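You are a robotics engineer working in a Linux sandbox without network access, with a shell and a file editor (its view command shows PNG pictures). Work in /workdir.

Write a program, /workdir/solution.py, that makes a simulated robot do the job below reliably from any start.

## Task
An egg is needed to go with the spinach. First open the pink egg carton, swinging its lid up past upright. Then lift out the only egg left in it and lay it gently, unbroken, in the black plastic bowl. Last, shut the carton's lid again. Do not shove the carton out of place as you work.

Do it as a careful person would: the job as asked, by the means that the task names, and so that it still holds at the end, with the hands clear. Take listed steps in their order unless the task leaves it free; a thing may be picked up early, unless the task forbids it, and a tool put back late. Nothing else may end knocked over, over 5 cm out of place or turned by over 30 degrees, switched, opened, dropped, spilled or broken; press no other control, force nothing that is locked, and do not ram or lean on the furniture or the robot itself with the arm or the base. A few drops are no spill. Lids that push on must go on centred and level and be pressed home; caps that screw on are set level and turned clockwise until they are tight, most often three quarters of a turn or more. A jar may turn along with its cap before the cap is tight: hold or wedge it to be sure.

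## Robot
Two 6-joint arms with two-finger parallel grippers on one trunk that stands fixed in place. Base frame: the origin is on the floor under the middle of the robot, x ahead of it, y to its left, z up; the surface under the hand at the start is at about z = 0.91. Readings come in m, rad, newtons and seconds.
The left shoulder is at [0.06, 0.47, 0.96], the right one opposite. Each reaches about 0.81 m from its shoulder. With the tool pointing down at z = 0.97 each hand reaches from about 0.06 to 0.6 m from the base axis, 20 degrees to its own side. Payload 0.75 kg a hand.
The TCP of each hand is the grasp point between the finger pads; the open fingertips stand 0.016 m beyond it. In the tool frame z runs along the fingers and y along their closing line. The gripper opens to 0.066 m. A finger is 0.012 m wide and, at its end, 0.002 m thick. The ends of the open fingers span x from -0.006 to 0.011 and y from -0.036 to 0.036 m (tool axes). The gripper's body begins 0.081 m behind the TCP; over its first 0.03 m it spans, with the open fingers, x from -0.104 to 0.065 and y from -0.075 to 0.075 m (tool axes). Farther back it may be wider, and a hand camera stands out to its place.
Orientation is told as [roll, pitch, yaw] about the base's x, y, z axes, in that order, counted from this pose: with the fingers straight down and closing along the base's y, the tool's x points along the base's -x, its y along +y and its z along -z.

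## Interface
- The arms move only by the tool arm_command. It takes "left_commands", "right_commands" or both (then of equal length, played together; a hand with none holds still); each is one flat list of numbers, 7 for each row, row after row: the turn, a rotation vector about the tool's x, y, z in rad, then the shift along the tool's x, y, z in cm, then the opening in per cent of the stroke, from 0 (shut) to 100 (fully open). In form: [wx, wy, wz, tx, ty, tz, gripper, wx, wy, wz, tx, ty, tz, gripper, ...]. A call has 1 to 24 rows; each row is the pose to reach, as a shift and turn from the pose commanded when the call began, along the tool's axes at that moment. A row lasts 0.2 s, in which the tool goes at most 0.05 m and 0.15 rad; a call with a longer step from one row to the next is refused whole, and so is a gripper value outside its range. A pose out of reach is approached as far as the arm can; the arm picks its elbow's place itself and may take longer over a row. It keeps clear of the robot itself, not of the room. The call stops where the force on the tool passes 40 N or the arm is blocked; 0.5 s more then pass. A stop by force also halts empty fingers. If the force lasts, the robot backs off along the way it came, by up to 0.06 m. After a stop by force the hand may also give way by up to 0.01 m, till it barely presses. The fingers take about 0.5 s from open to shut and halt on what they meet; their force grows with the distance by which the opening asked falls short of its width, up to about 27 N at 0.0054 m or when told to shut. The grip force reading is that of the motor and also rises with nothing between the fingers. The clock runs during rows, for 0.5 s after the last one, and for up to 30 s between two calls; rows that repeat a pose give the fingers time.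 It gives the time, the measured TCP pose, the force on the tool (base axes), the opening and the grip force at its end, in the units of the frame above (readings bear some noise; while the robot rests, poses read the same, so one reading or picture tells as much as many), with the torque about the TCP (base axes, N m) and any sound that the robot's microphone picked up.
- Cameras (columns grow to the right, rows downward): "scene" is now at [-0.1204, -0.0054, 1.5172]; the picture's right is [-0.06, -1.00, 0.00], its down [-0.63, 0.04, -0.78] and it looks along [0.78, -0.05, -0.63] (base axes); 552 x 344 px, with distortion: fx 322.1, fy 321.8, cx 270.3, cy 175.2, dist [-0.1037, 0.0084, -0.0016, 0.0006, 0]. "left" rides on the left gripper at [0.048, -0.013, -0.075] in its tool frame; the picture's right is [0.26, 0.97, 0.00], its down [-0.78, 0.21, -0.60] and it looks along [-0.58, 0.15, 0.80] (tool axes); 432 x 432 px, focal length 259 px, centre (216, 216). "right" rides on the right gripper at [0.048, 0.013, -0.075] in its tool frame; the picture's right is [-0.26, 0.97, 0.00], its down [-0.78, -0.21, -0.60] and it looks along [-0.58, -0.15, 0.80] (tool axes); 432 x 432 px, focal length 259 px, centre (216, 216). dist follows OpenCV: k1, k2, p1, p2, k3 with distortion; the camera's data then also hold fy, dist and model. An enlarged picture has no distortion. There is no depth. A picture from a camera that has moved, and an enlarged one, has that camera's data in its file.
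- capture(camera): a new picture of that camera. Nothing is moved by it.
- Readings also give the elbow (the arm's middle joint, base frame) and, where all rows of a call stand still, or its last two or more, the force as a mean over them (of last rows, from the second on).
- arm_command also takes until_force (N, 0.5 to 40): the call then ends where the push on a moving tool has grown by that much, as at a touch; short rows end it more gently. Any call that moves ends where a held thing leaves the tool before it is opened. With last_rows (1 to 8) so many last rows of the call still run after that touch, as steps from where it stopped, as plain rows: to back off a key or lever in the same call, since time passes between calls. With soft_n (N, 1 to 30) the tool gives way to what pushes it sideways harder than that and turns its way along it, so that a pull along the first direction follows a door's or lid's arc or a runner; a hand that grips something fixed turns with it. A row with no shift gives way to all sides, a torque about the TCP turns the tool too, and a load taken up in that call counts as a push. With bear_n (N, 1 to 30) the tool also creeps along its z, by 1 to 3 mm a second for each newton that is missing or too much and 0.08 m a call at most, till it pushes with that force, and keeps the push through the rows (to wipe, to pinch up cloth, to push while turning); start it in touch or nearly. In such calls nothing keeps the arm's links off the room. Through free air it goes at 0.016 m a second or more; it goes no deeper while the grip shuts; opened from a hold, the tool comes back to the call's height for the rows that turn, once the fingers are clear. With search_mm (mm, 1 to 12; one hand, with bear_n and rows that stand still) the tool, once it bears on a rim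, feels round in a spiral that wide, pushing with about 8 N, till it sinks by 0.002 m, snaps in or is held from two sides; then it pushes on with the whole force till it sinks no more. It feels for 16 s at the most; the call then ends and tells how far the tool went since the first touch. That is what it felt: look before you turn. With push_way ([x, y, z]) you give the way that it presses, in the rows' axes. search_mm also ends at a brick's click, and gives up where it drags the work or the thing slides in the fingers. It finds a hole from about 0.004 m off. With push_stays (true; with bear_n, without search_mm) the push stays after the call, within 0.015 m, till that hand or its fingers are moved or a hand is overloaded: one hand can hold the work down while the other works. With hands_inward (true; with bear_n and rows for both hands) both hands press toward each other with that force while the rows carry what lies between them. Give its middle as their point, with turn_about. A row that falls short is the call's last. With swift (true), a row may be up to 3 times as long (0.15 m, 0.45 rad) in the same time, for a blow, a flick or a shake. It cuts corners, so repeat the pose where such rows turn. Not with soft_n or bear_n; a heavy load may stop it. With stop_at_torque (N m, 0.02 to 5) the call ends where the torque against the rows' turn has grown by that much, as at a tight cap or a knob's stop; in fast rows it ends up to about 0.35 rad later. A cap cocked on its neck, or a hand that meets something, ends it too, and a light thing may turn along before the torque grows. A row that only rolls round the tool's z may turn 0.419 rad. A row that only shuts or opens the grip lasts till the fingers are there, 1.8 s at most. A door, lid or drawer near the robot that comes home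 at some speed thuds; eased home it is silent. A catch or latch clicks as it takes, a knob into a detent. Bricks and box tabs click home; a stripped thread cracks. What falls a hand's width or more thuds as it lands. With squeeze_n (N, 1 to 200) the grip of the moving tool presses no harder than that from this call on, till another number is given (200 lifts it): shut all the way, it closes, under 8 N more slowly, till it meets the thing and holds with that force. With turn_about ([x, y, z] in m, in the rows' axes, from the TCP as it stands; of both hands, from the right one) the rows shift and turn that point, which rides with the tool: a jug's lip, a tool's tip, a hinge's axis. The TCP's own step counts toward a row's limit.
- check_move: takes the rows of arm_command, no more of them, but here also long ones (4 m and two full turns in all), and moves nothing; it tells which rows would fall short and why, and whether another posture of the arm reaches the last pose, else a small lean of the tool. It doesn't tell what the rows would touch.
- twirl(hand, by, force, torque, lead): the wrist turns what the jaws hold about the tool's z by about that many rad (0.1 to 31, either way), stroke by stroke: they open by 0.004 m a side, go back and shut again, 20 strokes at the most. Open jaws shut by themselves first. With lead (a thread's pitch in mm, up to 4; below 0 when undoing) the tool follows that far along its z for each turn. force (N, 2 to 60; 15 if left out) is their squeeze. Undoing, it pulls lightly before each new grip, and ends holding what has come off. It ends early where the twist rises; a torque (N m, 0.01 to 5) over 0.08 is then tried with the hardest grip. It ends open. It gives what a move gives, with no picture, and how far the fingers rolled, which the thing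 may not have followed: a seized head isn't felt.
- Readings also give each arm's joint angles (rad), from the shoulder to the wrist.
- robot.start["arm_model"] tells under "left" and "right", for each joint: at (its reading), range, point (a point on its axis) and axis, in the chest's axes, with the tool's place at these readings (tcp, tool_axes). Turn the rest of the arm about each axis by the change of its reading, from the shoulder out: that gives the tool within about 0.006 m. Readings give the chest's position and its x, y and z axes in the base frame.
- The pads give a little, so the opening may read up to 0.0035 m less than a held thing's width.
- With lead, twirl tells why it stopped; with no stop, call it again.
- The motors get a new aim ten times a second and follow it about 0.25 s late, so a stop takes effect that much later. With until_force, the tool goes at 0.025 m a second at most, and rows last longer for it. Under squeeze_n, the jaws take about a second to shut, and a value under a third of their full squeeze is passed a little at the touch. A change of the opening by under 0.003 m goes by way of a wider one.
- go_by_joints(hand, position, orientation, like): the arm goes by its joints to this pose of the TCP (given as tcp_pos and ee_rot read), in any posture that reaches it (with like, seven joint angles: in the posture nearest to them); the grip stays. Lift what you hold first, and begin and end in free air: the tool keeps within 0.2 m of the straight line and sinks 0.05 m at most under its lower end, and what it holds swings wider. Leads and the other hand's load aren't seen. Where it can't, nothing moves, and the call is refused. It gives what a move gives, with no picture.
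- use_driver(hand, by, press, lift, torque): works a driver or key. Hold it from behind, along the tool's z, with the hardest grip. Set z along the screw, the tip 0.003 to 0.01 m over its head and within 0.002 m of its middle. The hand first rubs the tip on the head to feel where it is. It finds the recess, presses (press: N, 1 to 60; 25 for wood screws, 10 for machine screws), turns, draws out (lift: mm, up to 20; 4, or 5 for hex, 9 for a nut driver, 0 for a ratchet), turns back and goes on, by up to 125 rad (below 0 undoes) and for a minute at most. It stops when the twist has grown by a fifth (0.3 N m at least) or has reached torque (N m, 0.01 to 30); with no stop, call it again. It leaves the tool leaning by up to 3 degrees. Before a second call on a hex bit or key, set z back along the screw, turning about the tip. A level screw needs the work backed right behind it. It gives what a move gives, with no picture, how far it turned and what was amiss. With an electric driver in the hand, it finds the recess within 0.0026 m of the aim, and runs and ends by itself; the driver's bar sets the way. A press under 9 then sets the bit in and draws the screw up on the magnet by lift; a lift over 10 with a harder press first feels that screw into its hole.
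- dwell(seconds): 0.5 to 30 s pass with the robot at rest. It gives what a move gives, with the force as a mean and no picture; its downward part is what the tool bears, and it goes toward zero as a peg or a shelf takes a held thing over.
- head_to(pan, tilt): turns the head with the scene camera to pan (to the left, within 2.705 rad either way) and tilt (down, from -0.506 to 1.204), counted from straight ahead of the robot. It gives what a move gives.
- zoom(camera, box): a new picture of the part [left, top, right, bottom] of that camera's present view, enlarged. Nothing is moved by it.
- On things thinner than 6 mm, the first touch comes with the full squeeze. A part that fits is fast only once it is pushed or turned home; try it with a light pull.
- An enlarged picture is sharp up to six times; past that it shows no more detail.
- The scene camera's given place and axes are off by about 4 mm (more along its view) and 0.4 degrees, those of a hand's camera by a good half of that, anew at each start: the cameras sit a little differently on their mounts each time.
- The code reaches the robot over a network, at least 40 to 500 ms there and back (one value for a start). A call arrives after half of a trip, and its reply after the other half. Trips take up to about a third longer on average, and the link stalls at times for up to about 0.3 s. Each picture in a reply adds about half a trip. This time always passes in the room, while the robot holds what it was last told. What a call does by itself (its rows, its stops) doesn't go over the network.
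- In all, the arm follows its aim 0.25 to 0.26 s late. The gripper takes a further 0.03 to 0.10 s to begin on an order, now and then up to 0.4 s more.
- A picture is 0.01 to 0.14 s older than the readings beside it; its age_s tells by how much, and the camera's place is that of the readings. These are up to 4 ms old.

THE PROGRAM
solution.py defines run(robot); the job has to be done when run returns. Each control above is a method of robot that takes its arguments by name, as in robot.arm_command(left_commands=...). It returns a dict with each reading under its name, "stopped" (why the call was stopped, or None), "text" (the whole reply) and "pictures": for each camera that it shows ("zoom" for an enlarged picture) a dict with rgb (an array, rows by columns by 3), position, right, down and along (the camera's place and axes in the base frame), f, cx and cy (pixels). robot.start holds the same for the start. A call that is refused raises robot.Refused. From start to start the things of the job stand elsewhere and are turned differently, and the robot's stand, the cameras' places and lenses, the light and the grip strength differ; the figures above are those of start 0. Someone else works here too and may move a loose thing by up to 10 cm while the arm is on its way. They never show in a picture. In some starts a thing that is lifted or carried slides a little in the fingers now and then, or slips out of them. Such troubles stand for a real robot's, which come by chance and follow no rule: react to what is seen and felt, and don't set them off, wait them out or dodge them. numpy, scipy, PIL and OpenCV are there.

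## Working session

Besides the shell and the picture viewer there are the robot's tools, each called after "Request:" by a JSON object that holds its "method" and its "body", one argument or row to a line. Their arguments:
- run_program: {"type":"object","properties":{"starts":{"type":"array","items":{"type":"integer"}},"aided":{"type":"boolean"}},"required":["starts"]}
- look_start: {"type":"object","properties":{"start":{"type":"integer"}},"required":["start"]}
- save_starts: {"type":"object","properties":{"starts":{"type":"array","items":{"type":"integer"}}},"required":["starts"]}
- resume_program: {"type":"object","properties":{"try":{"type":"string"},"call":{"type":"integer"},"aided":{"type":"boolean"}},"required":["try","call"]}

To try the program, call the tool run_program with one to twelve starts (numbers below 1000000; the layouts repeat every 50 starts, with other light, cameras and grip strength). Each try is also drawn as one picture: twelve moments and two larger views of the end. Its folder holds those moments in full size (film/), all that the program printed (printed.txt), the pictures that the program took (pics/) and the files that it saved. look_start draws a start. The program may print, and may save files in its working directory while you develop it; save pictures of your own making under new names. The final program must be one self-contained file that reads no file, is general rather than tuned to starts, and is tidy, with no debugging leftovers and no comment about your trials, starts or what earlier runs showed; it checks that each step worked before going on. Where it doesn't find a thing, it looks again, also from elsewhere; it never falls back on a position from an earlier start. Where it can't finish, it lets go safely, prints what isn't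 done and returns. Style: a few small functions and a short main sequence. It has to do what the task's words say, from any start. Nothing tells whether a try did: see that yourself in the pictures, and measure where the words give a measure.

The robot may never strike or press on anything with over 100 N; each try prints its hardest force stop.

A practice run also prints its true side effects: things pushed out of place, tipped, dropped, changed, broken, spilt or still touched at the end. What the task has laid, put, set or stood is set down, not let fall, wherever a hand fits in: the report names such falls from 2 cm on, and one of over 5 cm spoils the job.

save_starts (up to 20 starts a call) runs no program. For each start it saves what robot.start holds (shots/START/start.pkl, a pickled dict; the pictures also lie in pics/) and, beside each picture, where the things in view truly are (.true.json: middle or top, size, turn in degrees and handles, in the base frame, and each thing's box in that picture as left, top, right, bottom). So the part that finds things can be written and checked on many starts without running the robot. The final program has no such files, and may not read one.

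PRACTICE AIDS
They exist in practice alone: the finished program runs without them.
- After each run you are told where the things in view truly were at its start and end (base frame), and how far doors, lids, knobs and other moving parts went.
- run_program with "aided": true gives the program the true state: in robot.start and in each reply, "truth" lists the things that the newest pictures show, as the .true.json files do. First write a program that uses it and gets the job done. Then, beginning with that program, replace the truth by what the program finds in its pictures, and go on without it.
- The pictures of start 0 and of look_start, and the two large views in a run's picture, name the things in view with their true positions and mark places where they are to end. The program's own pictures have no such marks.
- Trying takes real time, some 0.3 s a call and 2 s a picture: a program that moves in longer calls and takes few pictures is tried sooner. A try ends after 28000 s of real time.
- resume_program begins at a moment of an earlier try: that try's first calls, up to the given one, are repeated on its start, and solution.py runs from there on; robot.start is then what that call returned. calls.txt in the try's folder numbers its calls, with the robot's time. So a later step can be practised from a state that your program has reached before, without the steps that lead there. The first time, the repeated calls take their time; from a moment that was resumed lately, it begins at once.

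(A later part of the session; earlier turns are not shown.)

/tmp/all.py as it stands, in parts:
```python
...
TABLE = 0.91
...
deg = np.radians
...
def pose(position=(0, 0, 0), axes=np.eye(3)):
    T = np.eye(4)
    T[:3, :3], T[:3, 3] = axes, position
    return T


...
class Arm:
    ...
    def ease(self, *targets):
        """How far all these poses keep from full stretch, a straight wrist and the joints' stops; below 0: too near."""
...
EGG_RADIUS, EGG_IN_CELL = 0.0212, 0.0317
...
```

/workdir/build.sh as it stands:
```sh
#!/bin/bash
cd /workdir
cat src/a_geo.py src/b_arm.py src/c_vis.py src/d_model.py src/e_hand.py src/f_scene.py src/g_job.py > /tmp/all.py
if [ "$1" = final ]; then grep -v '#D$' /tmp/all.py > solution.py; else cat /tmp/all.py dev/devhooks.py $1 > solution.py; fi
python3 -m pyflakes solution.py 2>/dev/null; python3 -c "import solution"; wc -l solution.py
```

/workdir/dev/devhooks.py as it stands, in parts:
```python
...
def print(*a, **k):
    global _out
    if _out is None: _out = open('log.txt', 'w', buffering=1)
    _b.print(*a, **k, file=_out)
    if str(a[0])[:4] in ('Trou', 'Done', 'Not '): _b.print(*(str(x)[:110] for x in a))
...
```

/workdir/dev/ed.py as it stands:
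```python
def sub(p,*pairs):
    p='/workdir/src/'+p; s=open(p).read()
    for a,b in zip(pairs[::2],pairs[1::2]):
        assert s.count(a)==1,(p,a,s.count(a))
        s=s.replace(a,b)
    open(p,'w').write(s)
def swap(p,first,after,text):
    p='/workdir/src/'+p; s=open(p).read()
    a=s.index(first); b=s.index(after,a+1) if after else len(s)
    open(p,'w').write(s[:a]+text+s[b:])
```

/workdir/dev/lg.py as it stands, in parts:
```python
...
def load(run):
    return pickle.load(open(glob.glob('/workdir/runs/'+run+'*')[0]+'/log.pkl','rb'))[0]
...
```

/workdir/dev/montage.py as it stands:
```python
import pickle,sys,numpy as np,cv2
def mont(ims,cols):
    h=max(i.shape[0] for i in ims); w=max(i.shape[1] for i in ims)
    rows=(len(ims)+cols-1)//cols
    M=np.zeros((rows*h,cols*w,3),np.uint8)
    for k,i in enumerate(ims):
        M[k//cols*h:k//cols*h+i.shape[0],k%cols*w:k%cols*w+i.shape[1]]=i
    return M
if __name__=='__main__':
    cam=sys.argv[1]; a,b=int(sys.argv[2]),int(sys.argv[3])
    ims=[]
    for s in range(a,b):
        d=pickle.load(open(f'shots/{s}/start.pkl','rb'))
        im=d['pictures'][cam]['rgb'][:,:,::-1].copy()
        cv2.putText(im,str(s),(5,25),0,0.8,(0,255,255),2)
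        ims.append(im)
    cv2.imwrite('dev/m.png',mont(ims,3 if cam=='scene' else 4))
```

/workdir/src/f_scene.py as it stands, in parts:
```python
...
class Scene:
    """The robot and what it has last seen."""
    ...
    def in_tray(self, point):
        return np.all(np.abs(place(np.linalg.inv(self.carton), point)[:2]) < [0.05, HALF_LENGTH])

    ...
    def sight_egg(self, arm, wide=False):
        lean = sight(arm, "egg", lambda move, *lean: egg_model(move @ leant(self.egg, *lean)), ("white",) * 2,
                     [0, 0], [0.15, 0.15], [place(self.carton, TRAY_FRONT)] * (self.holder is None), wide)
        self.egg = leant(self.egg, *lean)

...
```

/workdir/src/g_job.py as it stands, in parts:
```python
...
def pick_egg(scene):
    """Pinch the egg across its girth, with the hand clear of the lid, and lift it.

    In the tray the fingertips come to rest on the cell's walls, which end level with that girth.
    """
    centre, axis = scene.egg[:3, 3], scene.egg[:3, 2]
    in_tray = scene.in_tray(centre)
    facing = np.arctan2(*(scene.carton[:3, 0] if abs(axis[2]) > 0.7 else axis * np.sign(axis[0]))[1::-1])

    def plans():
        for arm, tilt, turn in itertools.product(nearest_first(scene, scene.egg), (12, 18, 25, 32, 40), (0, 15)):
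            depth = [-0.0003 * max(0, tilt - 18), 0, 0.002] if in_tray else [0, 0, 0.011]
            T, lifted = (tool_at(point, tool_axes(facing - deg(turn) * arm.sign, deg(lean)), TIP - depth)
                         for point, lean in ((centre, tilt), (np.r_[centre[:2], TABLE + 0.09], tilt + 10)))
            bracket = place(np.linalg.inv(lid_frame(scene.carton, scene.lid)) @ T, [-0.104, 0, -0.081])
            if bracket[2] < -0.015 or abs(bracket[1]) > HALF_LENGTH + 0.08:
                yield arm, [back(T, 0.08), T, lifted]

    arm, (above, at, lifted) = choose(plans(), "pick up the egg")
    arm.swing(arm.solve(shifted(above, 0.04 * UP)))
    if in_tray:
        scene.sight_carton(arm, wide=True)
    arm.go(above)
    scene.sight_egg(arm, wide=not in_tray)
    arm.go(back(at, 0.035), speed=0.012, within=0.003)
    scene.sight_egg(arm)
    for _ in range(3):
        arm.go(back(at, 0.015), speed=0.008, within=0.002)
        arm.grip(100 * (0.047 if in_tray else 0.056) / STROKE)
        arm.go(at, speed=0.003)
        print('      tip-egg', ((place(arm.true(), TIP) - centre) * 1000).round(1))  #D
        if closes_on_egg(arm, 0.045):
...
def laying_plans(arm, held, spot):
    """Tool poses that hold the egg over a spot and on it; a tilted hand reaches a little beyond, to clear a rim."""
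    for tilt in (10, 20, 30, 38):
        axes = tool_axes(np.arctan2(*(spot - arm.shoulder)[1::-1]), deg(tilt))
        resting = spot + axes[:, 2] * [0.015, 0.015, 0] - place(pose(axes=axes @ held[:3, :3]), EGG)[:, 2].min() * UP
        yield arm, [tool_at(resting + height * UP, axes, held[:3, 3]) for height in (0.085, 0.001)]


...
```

Request:
{"method": "run_program", "body": {
  "starts": [108,67,158,162,167,155],
  "aided": true
}}

```text
start 108: the program ran to its end; ended at 258 s after 114 calls; force stops 0; side effects: none; picture: runs/029_start108/film.png
truly, at the start (base frame, m): egg carton lid middle [0.653, -0.22, 0.979], turned to 6.8 degrees (shut 0.0, open 165.0); black plastic bowl middle [0.5, 0.108, 0.939], turned -2.0 degrees; egg carton middle [0.65, -0.22, 0.93], turned -90.0 degrees
truly, at the end (base frame, m): egg carton lid middle [0.647, -0.215, 0.973], turned to -0.0 degrees (shut 0.0, open 165.0); egg middle [0.508, 0.098, 0.935], turned -90.0 degrees; black plastic bowl middle [0.5, 0.108, 0.939], turned -2.0 degrees
truly, parts that move: egg carton lid turns from 0 (shut) to 165 (open) degrees: 6.8 at the start, -0 to 107.4 on the way, -0 at the end; seasoning jar flip lid turns from 0 (shut) to 150 (open) degrees: -0 at the start, -0 to -0 on the way, -0 at the end
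Done: the egg lies in the bowl and the carton is shut.

start 67: the program ran to its end; ended at 241 s after 116 calls; force stops 0; side effects: none; picture: runs/029_start67/film.png
truly, at the start (base frame, m): egg carton lid middle [0.603, -0.17, 0.979], turned to 6.8 degrees (shut 0.0, open 165.0); black plastic bowl middle [0.532, 0.157, 0.939], turned -105.0 degrees; egg carton middle [0.6, -0.17, 0.93], turned -90.0 degrees
truly, at the end (base frame, m): egg carton lid middle [0.599, -0.168, 0.973], turned to -0.0 degrees (shut 0.0, open 165.0); egg middle [0.54, 0.158, 0.934], turned -100.0 degrees; black plastic bowl middle [0.532, 0.157, 0.939], turned -105.0 degrees
truly, parts that move: egg carton lid turns from 0 (shut) to 165 (open) degrees: 6.8 at the start, -0 to 103.8 on the way, -0 at the end; seasoning jar flip lid turns from 0 (shut) to 150 (open) degrees: -0 at the start, -0 to -0 on the way, -0 at the end
Done: the egg lies in the bowl and the carton is shut.

start 158: the program ran to its end; ended at 256 s after 128 calls; force stops 0; side effects: none; picture: runs/029_start158/film.png
truly, at the start (base frame, m): egg carton lid middle [0.653, -0.22, 0.979], turned to 6.8 degrees (shut 0.0, open 165.0); black plastic bowl middle [0.5, 0.108, 0.939], turned -2.0 degrees; egg carton middle [0.65, -0.22, 0.93], turned -90.0 degrees
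truly, at the end (base frame, m): egg carton lid middle [0.651, -0.215, 0.973], turned to -0.0 degrees (shut 0.0, open 165.0); egg middle [0.507, 0.111, 0.934], turned -103.0 degrees; black plastic bowl middle [0.5, 0.108, 0.939], turned -2.0 degrees
truly, parts that move: egg carton lid turns from 0 (shut) to 165 (open) degrees: 6.8 at the start, -0 to 104 on the way, -0 at the end; seasoning jar flip lid turns from 0 (shut) to 150 (open) degrees: -0 at the start, -0 to -0 on the way, -0 at the end
Done: the egg lies in the bowl and the carton is shut.

start 162: the program ran to its end; ended at 236 s after 111 calls; force stops 0; side effects: none; picture: runs/029_start162/film.png
truly, at the start (base frame, m): egg carton lid middle [0.503, -0.12, 0.979], turned to 6.8 degrees (shut 0.0, open 165.0); black plastic bowl middle [0.506, 0.139, 0.939], turned 83.0 degrees; egg carton middle [0.5, -0.12, 0.93], turned -90.0 degrees
truly, at the end (base frame, m): egg carton lid middle [0.501, -0.119, 0.973], turned to -0.0 degrees (shut 0.0, open 165.0); egg middle [0.515, 0.13, 0.933], turned -126.0 degrees; black plastic bowl middle [0.506, 0.139, 0.939], turned 83.0 degrees; spinach leaf middle [0.622, -0.467, 0.979], turned 10.0 degrees; spinach leaf middle [0.629, -0.48, 0.98], turned -169.0 degrees; spinach leaf middle [0.63, -0.512, 0.974], turned -140.0 degrees; spinach leaf middle [0.639, -0.44, 0.971], turned -47.0 degrees; spinach leaf middle [0.643, -0.429, 0.977], turned -42.0 degrees; spinach leaf middle [0.654, -0.54, 0.972], turned -126.0 degrees; spinach leaf middle [0.662, -0.536, 0.973], turned -133.0 degrees; spinach leaf middle [0.668, -0.415, 0.975], turned 104.0 degrees; spinach leaf middle [0.667, -0.408, 0.973], turned 107.0 degrees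; spinach leaf middle [0.686, -0.497, 0.982], turned 121.0 degrees; spinach leaf middle [0.685, -0.5, 0.987], turned 29.0 degrees; spinach leaf middle [0.679, -0.464, 0.971], turned -22.0 degrees; spinach leaf middle [0.686, -0.482, 0.98], turned -57.0 degrees
truly, parts that move: egg carton lid turns from 0 (shut) to 165 (open) degrees: 6.8 at the start, -0 to 103.5 on the way, -0 at the end; seasoning jar flip lid turns from 0 (shut) to 150 (open) degrees: -0 at the start, -0 to -0 on the way, -0 at the end
Done: the egg lies in the bowl and the carton is shut.

start 167: the program ran to its end; ended at 249 s after 118 calls; force stops 0; side effects: none; picture: runs/029_start167/film.png
truly, at the start (base frame, m): egg carton lid middle [0.603, -0.17, 0.979], turned to 6.8 degrees (shut 0.0, open 165.0); black plastic bowl middle [0.532, 0.157, 0.939], turned -105.0 degrees
truly, at the end (base frame, m): egg carton lid middle [0.604, -0.171, 0.973], turned to -0.0 degrees (shut 0.0, open 165.0); egg middle [0.541, 0.154, 0.934], turned -99.0 degrees; black plastic bowl middle [0.532, 0.157, 0.939], turned -105.0 degrees
truly, parts that move: egg carton lid turns from 0 (shut) to 165 (open) degrees: 6.8 at the start, -0 to 104.5 on the way, -0 at the end; seasoning jar flip lid turns from 0 (shut) to 150 (open) degrees: -0 at the start, -0 to -0 on the way, -0 at the end
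Done: the egg lies in the bowl and the carton is shut.

start 155: the program ran to its end; ended at 219 s after 110 calls; force stops 0; side effects: none; picture: runs/029_start155/film.png
truly, at the start (base frame, m): egg carton lid middle [0.453, -0.02, 0.979], turned to 6.8 degrees (shut 0.0, open 165.0); black plastic bowl middle [0.339, 0.225, 0.939], turned 90.0 degrees; egg carton middle [0.45, -0.02, 0.93], turned -90.0 degrees; spinach leaf middle [0.593, -0.329, 0.977], turned -42.0 degrees; spinach leaf middle [0.572, -0.367, 0.979], turned 10.0 degrees; spinach leaf middle [0.589, -0.34, 0.971], turned -47.0 degrees; spinach leaf middle [0.618, -0.315, 0.975], turned 104.0 degrees
truly, at the end (base frame, m): egg carton lid middle [0.451, -0.02, 0.973], turned to -0.0 degrees (shut 0.0, open 165.0); egg middle [0.338, 0.222, 0.933], turned -111.0 degrees; black plastic bowl middle [0.339, 0.225, 0.939], turned 90.0 degrees; spinach leaf middle [0.58, -0.412, 0.974], turned -140.0 degrees; spinach leaf middle [0.579, -0.38, 0.98], turned -169.0 degrees; spinach leaf middle [0.572, -0.367, 0.979], turned 10.0 degrees; spinach leaf middle [0.592, -0.424, 0.967], turned -154.0 degrees; spinach leaf middle [0.604, -0.44, 0.972], turned -126.0 degrees; spinach leaf middle [0.612, -0.436, 0.973], turned -133.0 degrees; spinach leaf middle [0.589, -0.34, 0.971], turned -47.0 degrees; spinach leaf middle [0.593, -0.329, 0.977], turned -42.0 degrees; spinach leaf middle [0.635, -0.4, 0.987], turned 29.0 degrees; spinach leaf middle [0.636, -0.397, 0.982], turned 121.0 degrees; spinach leaf middle [0.596, 0.472, 0.918], turned -69.0 degrees; spinach leaf middle [0.636, -0.382, 0.98], turned -57.0 degrees; spinach leaf middle [0.644, -0.455, 0.967],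 turned 107.0 degrees
truly, parts that move: egg carton lid turns from 0 (shut) to 165 (open) degrees: 6.8 at the start, -0 to 104.9 on the way, -0 at the end; seasoning jar flip lid turns from 0 (shut) to 150 (open) degrees: -0 at the start, -0 to -0 on the way, -0 at the end
Done: the egg lies in the bowl and the carton is shut.
```

```bash
cd /workdir && python3 dev/su.py 029; grep -h tint runs/029*/log.txt | tr '\n' ' '
```

```text
029_start108 | ct open+1,+0 grip+2,+1 grip+1,-1 pinc+0,-1 turn-3,+6 pres-3,+5 | lid 105.4 107.4 60.8 -0.0 | gap 0.0392 0.0446 | F28 str0.572 | ease r0.15 r0.35 r0.62 l0.51 r0.1 r0.2 | c0.85 | e0.82 | b0.93 | fc0.91 fb0.74 fe2.13/0.16/1.23 | lay 0.934@89
029_start155 | ct open+1,+0 grip+2,+1 grip+1,+0 pinc+3,-1 turn+0,+1 pres+1,+0 | lid 104.7 104.1 60.3 -0.0 | gap 0.0392 0.0436 | F26 str0.543 | ease r0.59 r0.48 r0.46 l0.74 r0.61 r0.65 | c0.78 | e0.83 | b0.92 | fc0.84 fb0.62 fe2.00/0.09/0.76/0.81 | lay 0.933@106
029_start158 | ct open+1,+0 grip+1,+1 grip+2,+0 pinc+1,+1 turn+1,+5 pres+1,+5 | lid 103.9 103.7 59.8 -0.0 | gap 0.0409 0.0434 | F29 str0.578 | ease r0.2 r0.29 r0.35 l0.49 r0.12 r0.21 | c0.82 | e0.79 | b0.96 | fc0.90 fb0.76 fe1.74/0.14/1.55 | lay 0.935@90
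029_start162 | ct open+0,+0 grip+2,+1 grip+2,+1 pinc+2,+1 turn+0,+1 pres+1,+1 | lid 103.2 102.9 60.4 -0.0 | gap 0.0408 0.0407 | F24 str0.542 | ease r0.39 r0.32 r0.53 l0.33 r0.34 r0.43 | c0.67 | e0.82 | b0.74 | fc0.83 fb0.62 fe2.15/0.09/0.87 | lay 0.933@107
029_start167 | ct open+0,+0 grip+4,+3 grip+4,+1 pinc+5,+1 turn+4,-1 pres+4,-1 | lid 103.9 104.5 60.0 -0.0 | gap 0.0427 0.043 | F30 str0.562 | ease r0.32 r0.3 r0.45 l0.51 r0.22 r0.35 | c0.85 | e0.90 | b0.93 | fc0.85 fb0.67 fe1.78/0.06/1.36 | lay 0.934@96
029_start67 | ct open+1,+0 grip+1,+0 grip+0,-1 pinc+0,-1 turn-1,+1 pres-1,+2 | lid 103.4 103.0 60.2 -0.0 | gap 0.0391 0.0433 | F30 str0.563 | ease r0.3 r0.29 r0.44 l0.27 r0.29 r0.33 | c0.88 | e0.79 | b0.86 | fc0.86 fb0.73 fe1.78/-0.01/1.39 | lay 0.934@100
   tint right [1.02 1.   0.98]    tint left [0.97 1.01 1.02]    tint right [0.99 1.01 1.  ]    tint left [0.98 1.02 1.01]    tint right [0.89 1.02 1.09]    tint left [0.9  1.01 1.09]    tint right [1.03 1.01 0.95]    tint left [1.01 1.01 0.98]    tint right [1.   1.02 0.98]    tint left [0.96 1.02 1.02]    tint right [1.   1.   0.99]    tint left [1.37 0.91 0.72] 
```

```bash
cd /workdir && python3 - <<'EOF'
import sys; sys.path.insert(0,'dev')
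from ed import *
sub('g_job.py','''    in_tray = scene.in_tray(centre)
    facing = np.arctan2(*(scene.carton[:3, 0] if abs(axis[2]) > 0.7 else axis * np.sign(axis[0]))[1::-1])
''','''    in_tray, upright = scene.in_tray(centre), abs(axis[2]) > 0.7
    facing = np.arctan2(*(scene.carton[:3, 0] if upright else axis * np.sign(axis[0]))[1::-1])
''','scene.sight_egg(arm, wide=not in_tray)','scene.sight_egg(arm, wide=not upright)')
EOF
./build.sh; cat > dev/t_reach.py <<'EOF'
import sys,pickle; sys.path.insert(0,'/workdir/dev')
from lg import *
from multiprocessing import Pool
class R: pass
class Stop(Exception): pass
r=R(); r.start=pickle.load(open('/workdir/shots/0/start.pkl','rb'))
def ch(plans,task):
    best=(-1,'-')
    for p in plans:
        e=p[0].ease(*p[1]); best=max(best,(e,p[0].side[0]))
        if e>.25: break
    raise Stop('%s%2.0f'%(best[1],best[0]*100) if best[0]>0 else '---')
S.choose=ch
def one(a):
    s=Scene(r); s.carton=pose([*a,TABLE]); o=[]
    s.egg=s.carton@pose([-.024,.024,EGG_IN_CELL]); s.held=pose([0,0,.015])
    for f,lid in ((open_lid,6.8),(pick_egg,105),(hand_over,105),(turn_lid_down,105),(press_lid,62)):
        s.lid=deg(lid); s.holder=s.arms[1] if f is hand_over else None
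        try: f(s)
        except Stop as e: o.append(str(e))
    return ' '.join(o)
if __name__=='__main__':
    Y=(-.32,-.27,-.17,-.07,.03,.13)
    with Pool(2) as p:
        for x in (.35,.4,.5,.6,.65,.7): print(x,' | '.join(p.map(one,[(x,y) for y in Y])))
    s=Scene(r)
    for x in (.25,.3,.4,.5,.55,.6,.65): print(x,[('%.2f'%max(a.ease(*P) for arm in s.arms for a,P in laying_plans(arm,pose([0,0,.005]),np.array([x,y,TABLE])))) for y in (-.05,0,.05,.1,.2,.3,.45)])
EOF
OMP_NUM_THREADS=1 python3 dev/t_reach.py
```

```text
1127 solution.py
0.35 r32 r77 r19 r28 r34 | r28 r80 r19 r43 r44 | r55 r77 r19 r51 r63 | r72 r46 r19 r54 r79 | l77 l52 r19 l55 l85 | l64 l78 r19 l54 l70
0.4 r30 r77 r36 r32 r38 | r41 r81 r36 r34 r33 | r47 r75 r36 r41 r55 | r63 r35 r36 r60 r71 | l68 l31 r36 l64 l76 | l54 l76 r36 l49 l62
0.5 r36 r80 r54 r35 r29 | r26 r79 r54 r31 r32 | r31 r37 r54 r29 r38 | r47 r35 r54 r48 r57 | l53 l41 r54 l55 l40 | l37 l41 r54 l37 l46
0.6 r24 r30 r55 r26 r29 | r33 r40 r55 r31 r26 | r31 r33 r55 r34 r32 | r32 r17 r55 r34 r10 | l27 l23 r55 l15 --- | l26 l37 r55 l28 l34
0.65 r23 r49 r47 r14 r20 | r19 r31 r47 r20 r17 | r17 r26 r47 r18 r10 | r 8 --- r47 --- --- | --- --- r47 --- --- | l22 l31 r47 l20 ---
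0.7 r 7 r27 r39 r 1 --- | r 4 r34 r39 --- --- | r 4 r 0 r39 --- --- | --- --- r39 --- --- | --- --- r39 --- --- | --- l 4 r39 --- ---
0.25 ['0.78', '0.67', '0.79', '0.79', '0.73', '0.71', '0.54']
0.3 ['0.66', '0.60', '0.66', '0.81', '0.74', '0.73', '0.67']
0.4 ['0.49', '0.48', '0.49', '0.66', '0.81', '0.76', '0.73']
0.5 ['0.36', '0.17', '0.36', '0.52', '0.69', '0.76', '0.81']
0.55 ['0.16', '-0.15', '0.16', '0.38', '0.49', '0.68', '0.64']
0.6 ['-1.00', '-1.00', '-1.00', '0.07', '0.35', '0.50', '0.49']
0.65 ['-1.00', '-1.00', '-1.00', '-1.00', '0.13', '0.38', '0.39']
```

```bash
cd /workdir && cat build.sh && ./build.sh final && wc -l solution.py && python -m pyflakes solution.py; grep -n "tell\|debug\|save\|moved\|trails\|truth" solution.py
```

```text
#!/bin/bash
cd /workdir
cat src/a_geo.py src/b_arm.py src/c_vis.py src/d_model.py src/e_hand.py src/f_scene.py src/g_job.py > /tmp/all.py
if [ "$1" = final ]; then grep -v '#D$' /tmp/all.py > solution.py; else cat /tmp/all.py dev/devhooks.py $1 > solution.py; fi
python3 -m pyflakes solution.py 2>/dev/null; python3 -c "import solution"; wc -l solution.py
1063 solution.py
1063 solution.py
74:STICTION = np.array([0.004, 0.013, 0.012, 0.007, 0.006, 0.004])   # rad that a joint trails its aim, at a guess
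94:    """One arm, moved by true tool poses: it allows for joint friction and its learnt error."""
201:        """Pass through postures at `speed` metres a row, each joint's aim leading it by as much as it trails."""
547:    model(move, *extra) gives the thing's shape, moved by a pose; its fitted extras are returned.
548:    A thing far from its place may have been moved: that is believed only at a second try,
648:    Its known size also tells how far the head camera sits off along its view.
python3.13: No module named pyflakes
```

```bash
cd /workdir && sed -n 1,420p solution.py
```

```text
"""Open the egg carton, lay its egg in the black bowl and shut the carton again.

The arms read their poses some degrees wrong, so every close move is aimed by fitting a
model of the thing to the hand camera's picture; each fit also teaches the arm its error.
"""
import itertools

import cv2
import numpy as np
from scipy.ndimage import gaussian_filter, map_coordinates
from scipy.spatial.transform import Rotation

TABLE = 0.91
UP = np.array([0.0, 0.0, 1.0])
deg = np.radians
norm = np.linalg.norm


class Trouble(Exception):
    """A step that could not be done."""


# ---------------------------------------------------------------- poses

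def spin(vector):
    return Rotation.from_rotvec(vector).as_matrix()


def pose(position=(0, 0, 0), axes=np.eye(3)):
    T = np.eye(4)
    T[:3, :3], T[:3, 3] = axes, position
    return T


def place(T, points):
    return np.asarray(points) @ T[:3, :3].T + T[:3, 3]


def nudged(T, twist):
    """T turned about its own origin by twist[:3] and shifted by twist[3:] (base axes)."""
    return pose(T[:3, 3] + twist[3:6], spin(twist[:3]) @ T[:3, :3])


def shifted(T, shift):
    return pose(T[:3, 3] + shift, T[:3, :3])


def twist_to(A, B):
    return np.r_[Rotation.from_matrix(B[:3, :3] @ A[:3, :3].T).as_rotvec(), B[:3, 3] - A[:3, 3]]


def tool_axes(heading, tilt, roll=0.0):
    """Fingers tilted from straight down towards a heading, then rolled about themselves."""
    return spin(heading * UP) @ spin([0, -tilt, 0]) @ np.diag([-1.0, 1.0, -1.0]) @ spin(roll * UP)


def grid(*spans, steps=13):
    """Evenly spaced offsets of up to each span either way."""
    return np.array(list(itertools.product(*[np.linspace(-span, span, steps if span else 1) for span in spans])))


def box(low, high):
    return np.array(list(itertools.product(*zip(low, high))))


def tool_at(point, axes, offset):
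    """The tool pose that brings the point `offset` of the tool to `point`."""
    return pose(point - axes @ offset, axes)


# ---------------------------------------------------------------- arms

JOINTS = [0, 1, 3, 4, 5, 6]
STICTION = np.array([0.004, 0.013, 0.012, 0.007, 0.006, 0.004])   # rad that a joint trails its aim, at a guess
ZERO_ERROR = deg([1.0, 1.5, 1.5, 3.0, 3.0, 2.0])                  # spread of a joint's zero
FLEX_ERROR = deg([0.2, 0.3, 0.4, 0.6, 0.6, 0.5])                  # ... and of its change with posture
AGEING = np.diag([0.002] * 3 + [0.0006] * 3) ** 2                 # doubt that each newer sighting adds
AS_LENGTH = np.array([0.2, 0.2, 0.2, 1, 1, 1])                    # weighs a twist's turn against its shift
PARKED = np.array([0.0, -0.35, 1.55, 0.0, 1.9, 0.0])
STROKE = 0.066

# A finger's corners in tool axes, y counted outward from the jaws' gap.
FINGER = np.array([[8.2, 0, 16.6], [-1.8, 0, 16.7], [1.7, 2, -1.2], [-27, 6.9, -55], [19, 7.1, -42],
                   [11, 6.8, -48], [-17.8, 7, -58], [9.1, 3.7, 12], [16.7, 19.3, -25],
                   [25, 32, -58], [-29, 32, -58]]) / 1000
FINGER_EDGES = np.array([[0, 1], [1, 3], [0, 4], [2, 5], [2, 6], [7, 8]])


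def fingers(gap):
    return [(FINGER + [0, gap / 2, 0]) * [1, side, 1] for side in (-1, 1)]


class Arm:
    """One arm, moved by true tool poses: it allows for joint friction and its learnt error."""

    def __init__(self, robot, side):
        self.robot, self.side = robot, side
        model = robot.start["arm_model"][side]
        chest = np.array(robot.start["chest position"])
        self.zero, self.limits, self.axes, self.pivots = (
            np.array(model[key], float)[JOINTS] for key in ("at", "range", "axis", "point"))
        self.pivots += chest
        self.axes /= norm(self.axes, axis=1)[:, None]
        self.rest = pose(model["tcp"] + chest, Rotation.from_matrix(np.transpose(model["tool_axes"])).as_matrix())
        self.shoulder = self.pivots[1]
        self.sign = np.sign(self.shoulder[1])
        self.sightings, self.weights = [], []
        self.astray = False                                # whether its last sighting failed
        self.mount = self.tint = None                      # its camera's pose on the tool, and colour cast
        self.opening = 100.0
        self.take(robot.start)
        self.aim = self.q.copy()
        self.trail = np.array([-STICTION, STICTION])       # as learnt, turning either way

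    def take(self, reply):
        self.q = np.array(reply[self.side + "_joint angles"])[JOINTS]
        self.gap = reply[self.side + "_finger_gap"]
        self.reply = reply

    def chain(self, q):
        """The tool pose as the motors read it, its Jacobian, and the joints' places."""
        R, t, axes, pivots = np.eye(3), np.zeros(3), [], []
        for turn, axis, pivot in zip(spin(self.axes * (q - self.zero)[:, None]), self.axes, self.pivots):
            axes.append(R @ axis)
            pivots.append(R @ pivot + t)
            R, t = R @ turn, t + R @ (pivot - turn @ pivot)
        T = pose(t, R) @ self.rest
        return T, np.hstack([axes, np.cross(axes, T[:3, 3] - pivots)]).T, np.array(pivots)

    def solids(self):
        """Roomy convex stand-ins for the links and the hand."""
        joints, cube = self.chain(self.q)[2], box([-0.04] * 3, [0.04] * 3)
        hand = [box([-0.11, -0.085, -0.13], [0.07, 0.085, -0.06]), box([-0.05, -0.05, -0.23], [0.05, 0.05, -0.1])]
        return ([np.vstack([cube + joints[a], cube + joints[b]]) for a, b in ((1, 2), (2, 4))]
                + [place(self.true(), part) for part in hand + fingers(self.gap)])

    @staticmethod
    def kinship(q1, J1, q2, J2):
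        """Covariance of the tool's errors in two postures."""
        near = np.exp(-np.sum((q1 - q2) ** 2) / 0.7)
        return J1 * (ZERO_ERROR ** 2 + FLEX_ERROR ** 2 * near) @ J2.T + np.diag([0, 0, 0, 1, 1, 0.2]) * 0.005 ** 2

    def true(self, q=None):
        q = self.q if q is None else q
        T, J, _ = self.chain(q)
        error = sum((self.kinship(q, J, *seen[:2]) @ w for seen, w in zip(self.sightings, self.weights)), np.zeros(6))
        return nudged(T, error)

    def learn(self, T, covariance):
        """Note that the tool truly is at T now; a big surprise casts doubt on the older sightings."""
        read, J, _ = self.chain(self.q)
        surprise = twist_to(self.true(), T)
        doubt = AGEING + np.outer(surprise, surprise) * (norm(surprise * AS_LENGTH) > 0.012)
        self.sightings = [(*seen, noise + doubt) for *seen, noise in self.sightings[-15:]]
        self.sightings.append((self.q, J, twist_to(read, T), covariance + AGEING))
        K = np.block([[self.kinship(*a[:2], *b[:2]) + (a[3] if a is b else 0) for b in self.sightings]
                      for a in self.sightings])
        self.weights = np.linalg.solve(K, np.concatenate([s[2] for s in self.sightings])).reshape(-1, 6)

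    def solve(self, T, q=PARKED):
        """Joint readings, near q, at which the tool truly is at T; None if there are none."""
        for _ in range(40):
            miss = twist_to(self.true(q), T) * AS_LENGTH
            if norm(miss) < 1e-4:
                return q
            J = self.chain(q)[1] * AS_LENGTH[:, None]
            step = np.linalg.solve(J.T @ J + (1e-6 + 0.05 * miss @ miss) * np.eye(6), J.T @ miss)
            q = np.clip(q + step * min(1, 0.5 / norm(step)), *self.limits.T)
        return None

    def ease(self, *targets):
        """How far all these poses keep from full stretch, a straight wrist and the joints' stops; below 0: too near."""
        q, margins = PARKED, []
        for target in targets:
            q = self.solve(target, q)
            if q is None:
                return -1.0
            stretch = norm(self.chain(q)[2][4] - self.shoulder)
            margins += [(0.59 - stretch) * 10, q[4] - 0.25, np.abs(q[:, None] - self.limits).min() - 0.05]
        return min(margins)

    def send(self, aims, opening=None, **options):
        """Play joint aims as rows of arm_command."""
        self.opening = self.opening if opening is None else opening
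        for first in range(0, len(aims), 24):
            back, rows = np.linalg.inv(self.chain(self.aim)[0]), []
            for self.aim in aims[first:first + 24]:
                step = twist_to(np.eye(4), back @ self.chain(self.aim)[0])
                rows += [*step[:3], *100 * step[3:], self.opening]
            self.take(self.robot.arm_command(**{self.side + "_commands": [float(x) for x in rows]}, **options))
            if self.reply["stopped"]:
                self.aim = self.q.copy()
                raise Trouble(f"the {self.side} arm was stopped: {self.reply['stopped']}")

    def steps(self, start, end, speed):
        gone = twist_to(self.chain(start)[0], self.chain(end)[0])
        rows = int(max(norm(gone[3:]) / speed, norm(gone[:3]) / 0.1, np.abs(end - start).max() / 0.12)) + 1
        return list(np.linspace(start, end, rows + 1)[1:])

    def follow(self, postures, speed, learning=0.6):
        """Pass through postures at `speed` metres a row, each joint's aim leading it by as much as it trails."""
        aims, q, lead, ways = [self.aim], self.q, self.aim - self.q, np.zeros((2, 6))
        for goal in postures:
            push = np.clip(np.array([q - goal, goal - q]) / 0.003, 0, 1)
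            lead = lead + np.sum(push * (self.trail - lead), 0)
            ways = push + ways * (1 - push.sum(0))
            if np.abs(q + lead - aims[-1]).max() > 0.006:
                aims += self.steps(aims[-1], q + lead, 0.04)
            aims += self.steps(aims[-1], goal + lead, speed)
            q = goal
        self.send(aims[1:] + aims[-1:])
        self.trail = np.clip(self.trail + learning * ways * (self.aim - self.q - self.trail), -4 * STICTION, 4 * STICTION)

    def line(self, targets):
        """Postures along straight lines through tool poses."""
        q, T, postures = self.q, self.true(), []
        for target in targets:
            way = twist_to(T, target)
            n = int(max(norm(way[3:]) / 0.02, norm(way[:3]) / 0.09)) + 1
            for k in range(1, n + 1):
                q = self.solve(nudged(T, way * k / n), q)
                if q is None:
                    raise Trouble(f"the {self.side} arm cannot reach {target[:3, 3].round(2)}")
                postures.append(q)
            T = target
        return postures

    def go(self, *targets, speed=0.025, within=None):
        """Move straight through true tool poses; with `within`, creep on until the last is met that closely."""
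        for _ in range(8):
            self.follow(self.line(targets), speed)
            targets = targets[-1:]
            if within is None or norm(self.true()[:3, 3] - targets[0][:3, 3]) < within:
                return

    def swing(self, goal):
        """Move through free air to a posture, joint by joint."""
        if goal is None:
            raise Trouble(f"the {self.side} arm cannot get there")
        steps = int(np.abs(goal - self.q).max() / 0.06)
        if steps:
            self.follow(list(np.linspace(self.q, goal, steps + 2)[1:]), 0.04, learning=0)

    def grip(self, opening, rows=3, **options):
        self.send([self.aim] * rows, opening, **options)


# ---------------------------------------------------------------- pictures

FAINT = 0.02        # the least step in a map that counts as an edge


class View:
    """A picture with its camera; `at` is the camera's pose (x right, y down, z along)."""

    def __init__(self, picture, tint=1.0):
        self.rgb = (picture["rgb"] / tint).astype(np.float32)
        self.size = self.rgb.shape[:2]
        self.at = pose(picture["position"], Rotation.from_matrix(
            np.transpose([picture[key] for key in ("right", "down", "along")])).as_matrix())
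        self.focal = np.array([picture["f"], picture.get("fy", picture["f"])])
        self.centre = np.array([picture["cx"], picture["cy"]])
        self.dist = np.array(picture.get("dist", np.zeros(5)), float)
        self.hidden = np.zeros(self.size, bool)
        r, g, b = np.moveaxis(self.rgb, 2, 0)
        rose = np.minimum(r, b) - g
        red, bright = gaussian_filter(r - g, 0.7) / (gaussian_filter(r, 0.7) + 25), gaussian_filter(g, 0.6)
        drab = -0.04 * np.log(bright + 10) - red
        self.maps = {
            "pink": gaussian_filter(rose, 0.7) / (gaussian_filter(np.maximum(r, b), 0.7) + 25),
            "rose": gaussian_filter(rose, 0.5) / 200,
            "light": gaussian_filter(self.rgb.mean(2), 0.5) / 500,
            "white": bright / 500 - np.abs(red),
            "drab": drab,
            "black": drab + np.minimum(red, 0) - np.maximum(gaussian_filter(4 * r - 3 * g, 0.7), bright) / 1250}

    def depth(self, points):
        return (points - self.at[:3, 3]) @ self.at[:3, 2]

    def project(self, points):
        local = (np.atleast_2d(points) - self.at[:3, 3]) @ self.at[:3, :3]
        flat = local[:, :2] / np.maximum(local[:, 2:], 0.005)
        r2 = np.minimum(np.sum(flat ** 2, 1, keepdims=True), 2)
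        return flat * (1 + self.dist[0] * r2 + self.dist[1] * r2 ** 2) * self.focal + self.centre

    def on_level(self, pixels, z):
        """Where the rays through pixels meet the level plane at height z."""
        flat = bent = (np.atleast_2d(pixels) - self.centre) / self.focal
        for _ in range(6):
            r2 = np.sum(flat ** 2, 1, keepdims=True)
            flat = bent / (1 + self.dist[0] * r2 + self.dist[1] * r2 ** 2)
        rays = np.c_[flat, np.ones(len(flat))] @ self.at[:3, :3].T
        return self.at[:3, 3] + rays * ((z - self.at[2, 3]) / np.minimum(rays[:, 2:], -1e-3))

    def front_part(self, points):
        """The corners of a convex solid's part in front of the camera, as weightings of its own corners."""
        depth, unit = self.depth(points) - 0.01, np.eye(len(points))
        i, j = (index.ravel() for index in np.meshgrid(np.flatnonzero(depth > 0), np.flatnonzero(depth <= 0)))
        share = (depth[i] / (depth[i] - depth[j]))[:, None]
        return np.vstack([unit[depth > 0], unit[i] * (1 - share) + unit[j] * share])

    def cover(self, solids, grow=0, pad=0):
        """Mask of the convex solids."""
        mask = np.zeros(np.add(self.size, 2 * pad), np.uint8)
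        for points in solids:
            if self.depth(points).max() > 0.01:
                corners = np.round((self.project(self.front_part(points) @ points) + pad - 0.5) * 8).astype(np.int32)
                cv2.fillConvexPoly(mask, cv2.convexHull(corners), 1, shift=3)
        return cv2.dilate(mask, disc(grow)) > 0

    def sample(self, image, pixels):
        return map_coordinates(image, [pixels[..., 1] - 0.5, pixels[..., 0] - 0.5], order=1, mode="nearest")

    def shows(self, pixels):
        x, y = np.clip(pixels.astype(int), 0, np.subtract(self.size[::-1], 1)).T
        return (np.minimum(x, y) > 2) & (x < self.size[1] - 3) & (y < self.size[0] - 3) & ~self.hidden[y, x]


def tint_of(rgb, grey):
    """A camera's colour cast, from the pixels that show grey things."""
    colours = gaussian_filter(rgb + 2.0, (1, 1, 0))[grey]
    return np.median(colours / colours.mean(1, keepdims=True), 0)


def disc(radius):
    return cv2.getStructuringElement(cv2.MORPH_ELLIPSE, (2 * radius + 1,) * 2)


def outline(view, solids, marks):
    """Points along the solids' joint outline and round the flat marks that face the camera.

    Gives each point as a weighting of the model's corners, its normal in the picture
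    (from the bright side to the dark) and the name of the map in which its edge shows.
    """
    covered, count = view.cover(solids).astype(np.uint8), len(corners_of((solids, marks)))
    blends, normals, kinds, first = [np.zeros((0, count))], [np.zeros((0, 2))], [], 0
    for points, kind in [(points, None) for points in solids] + marks:
        loop, before, first = view.front_part(points), first, first + len(points)
        face, ray = np.cross(points[1] - points[0], points[2] - points[1]), view.at[:3, 3] - points[0]
        if len(loop) == 0 or (kind and face @ ray < 0.25 * norm(face) * norm(ray)):
            continue
        loop = loop[cv2.convexHull(view.project(loop @ points).astype(np.float32), returnPoints=False)[:, 0]]
        pixels, depth = view.project(loop @ points), view.depth(loop @ points)
        side = np.roll(pixels, -1, 0) - pixels
        length = norm(side, axis=1) + 1e-9
        run = np.r_[0, np.cumsum(length)]
        along = np.arange(0, run[-1], 2.0 if kind else 4.0)
        k = np.searchsorted(run, along, "right") - 1
        share = (along - run[k]) / length[k]
        spot, normal = pixels[k] + side[k] * share[:, None], side[k, ::-1] * [1, -1] / length[k, None]
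        normal *= np.sign(np.sum(normal * (spot - pixels.mean(0)), 1))[:, None]
        keep = view.shows(spot) & (np.abs(share - 0.5) < 0.35 if kind else view.sample(covered, spot + 2 * normal) == 0)
        k, following, share = k[keep], (k[keep] + 1) % len(loop), share[keep]
        share = (share * depth[k] / (share * depth[k] + (1 - share) * depth[following]))[:, None]
        blends.append(np.pad(loop[k] * (1 - share) + loop[following] * share, ((0, 0), (before, count - first))))
        normals.append(normal[keep] * (-1 if kind else 1))
        kinds += [kind] * len(k)
    return np.vstack(blends), np.vstack(normals), np.array(kinds, object)


def corners_of(model):
    return np.vstack(model[0] + [points for points, _ in model[1]])


def nearest_edges(view, spots, normals, kinds, rim, reach):
    """How far along its normal each spot's edge lies, and how strong that is."""
    steps = np.arange(-reach - 1, reach + 1.01, 0.5)
    probes = spots[:, None] + steps[:, None] * normals[:, None]
    values = np.zeros(probes.shape[:2])
    for kind in set(kinds):
        values[kinds == kind] = view.sample(view.maps[kind or rim], probes[kinds == kind])
    drop, steps = values[:, :-4] - values[:, 4:], steps[2:-2]
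    peak = np.argmax(drop * (1 - 0.3 * (steps / reach) ** 2), 1)
    strength = drop[np.arange(len(drop)), peak]
    weight = np.clip(drop - 0.6 * strength[:, None], 0, None) * (np.abs(steps - steps[peak, None]) <= 2)
    return weight @ steps / (weight.sum(1) + 1e-9), strength


def fit(view, model, expected, spread, rims, reaches, start=None):
    """Fit model(x) -> (solids, marks) to the picture's edges; x is held to `expected` by its spread.

    Gives x, its covariance, and the share of the outline that lies on an edge.
    """
    x, prior = np.array(expected if start is None else start, float), np.diag(1 / np.square(spread))
    for reach in reaches:
        shape = model(x)
        blend, normals, kinds = outline(view, *shape)
        if len(blend) < 12:
            return x, np.linalg.inv(prior), 0.0
        spots = view.project(blend @ corners_of(shape))
        miss, strength = nearest_edges(view, spots, normals, kinds, rims[reach <= 2], reach)
        J = np.transpose([np.sum((view.project(blend @ corners_of(model(x + d))) - spots) * normals, 1) / 1e-4
                          for d in 1e-4 * np.eye(len(x))])
        weight = 0.15 * (strength > FAINT) / (1 + (miss / max(0.8, reach / 3)) ** 2)
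        information = J.T * weight @ J + prior
        x += np.linalg.solve(information, J.T @ (weight * miss) - prior @ (x - expected))
    return x, np.linalg.inv(information), np.mean((strength > FAINT) & (np.abs(miss) < 1.2))


def edging(view, solids, most):
    """Pixels in a band along the solids' outline, and which of them lie inside."""
    pad = 80
    inside = view.cover(solids, pad=pad)
    width = int(np.clip(np.sqrt(inside.sum()) / 8, 3, 12))
    band = view.cover(solids, grow=width, pad=pad) & (cv2.erode(inside.astype(np.uint8), disc(width)) == 0)
    rows, columns = (index[::band.sum() // most + 1] for index in np.nonzero(band))
    return np.c_[columns, rows] + 0.5 - pad, inside[rows, columns]


def contrast(view, kind, pixels, inside):
    """For each row of pixels, by how much those inside stand out in a map."""
    x, y = np.moveaxis(np.clip(pixels + 1, 0, np.add(view.size[::-1], 1)).astype(int), -1, 0)
    seen, values = np.pad(~view.hidden, 1)[y, x], np.pad(view.maps[kind], 1)[y, x]
    (inner, n), (outer, m) = (((values * seen) @ part, seen @ part) for part in (1.0 * inside, 1.0 - inside))
    return (inner / (n + 1) - outer / (m + 1)) * np.sqrt(n * m) / len(inside) * 2


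def best_shift(view, solids, kind, shifts):
    """Of these shifts over the table, the one at which the solids stand out best, and by how much."""
    pixels, inside = edging(view, solids, 250)
```

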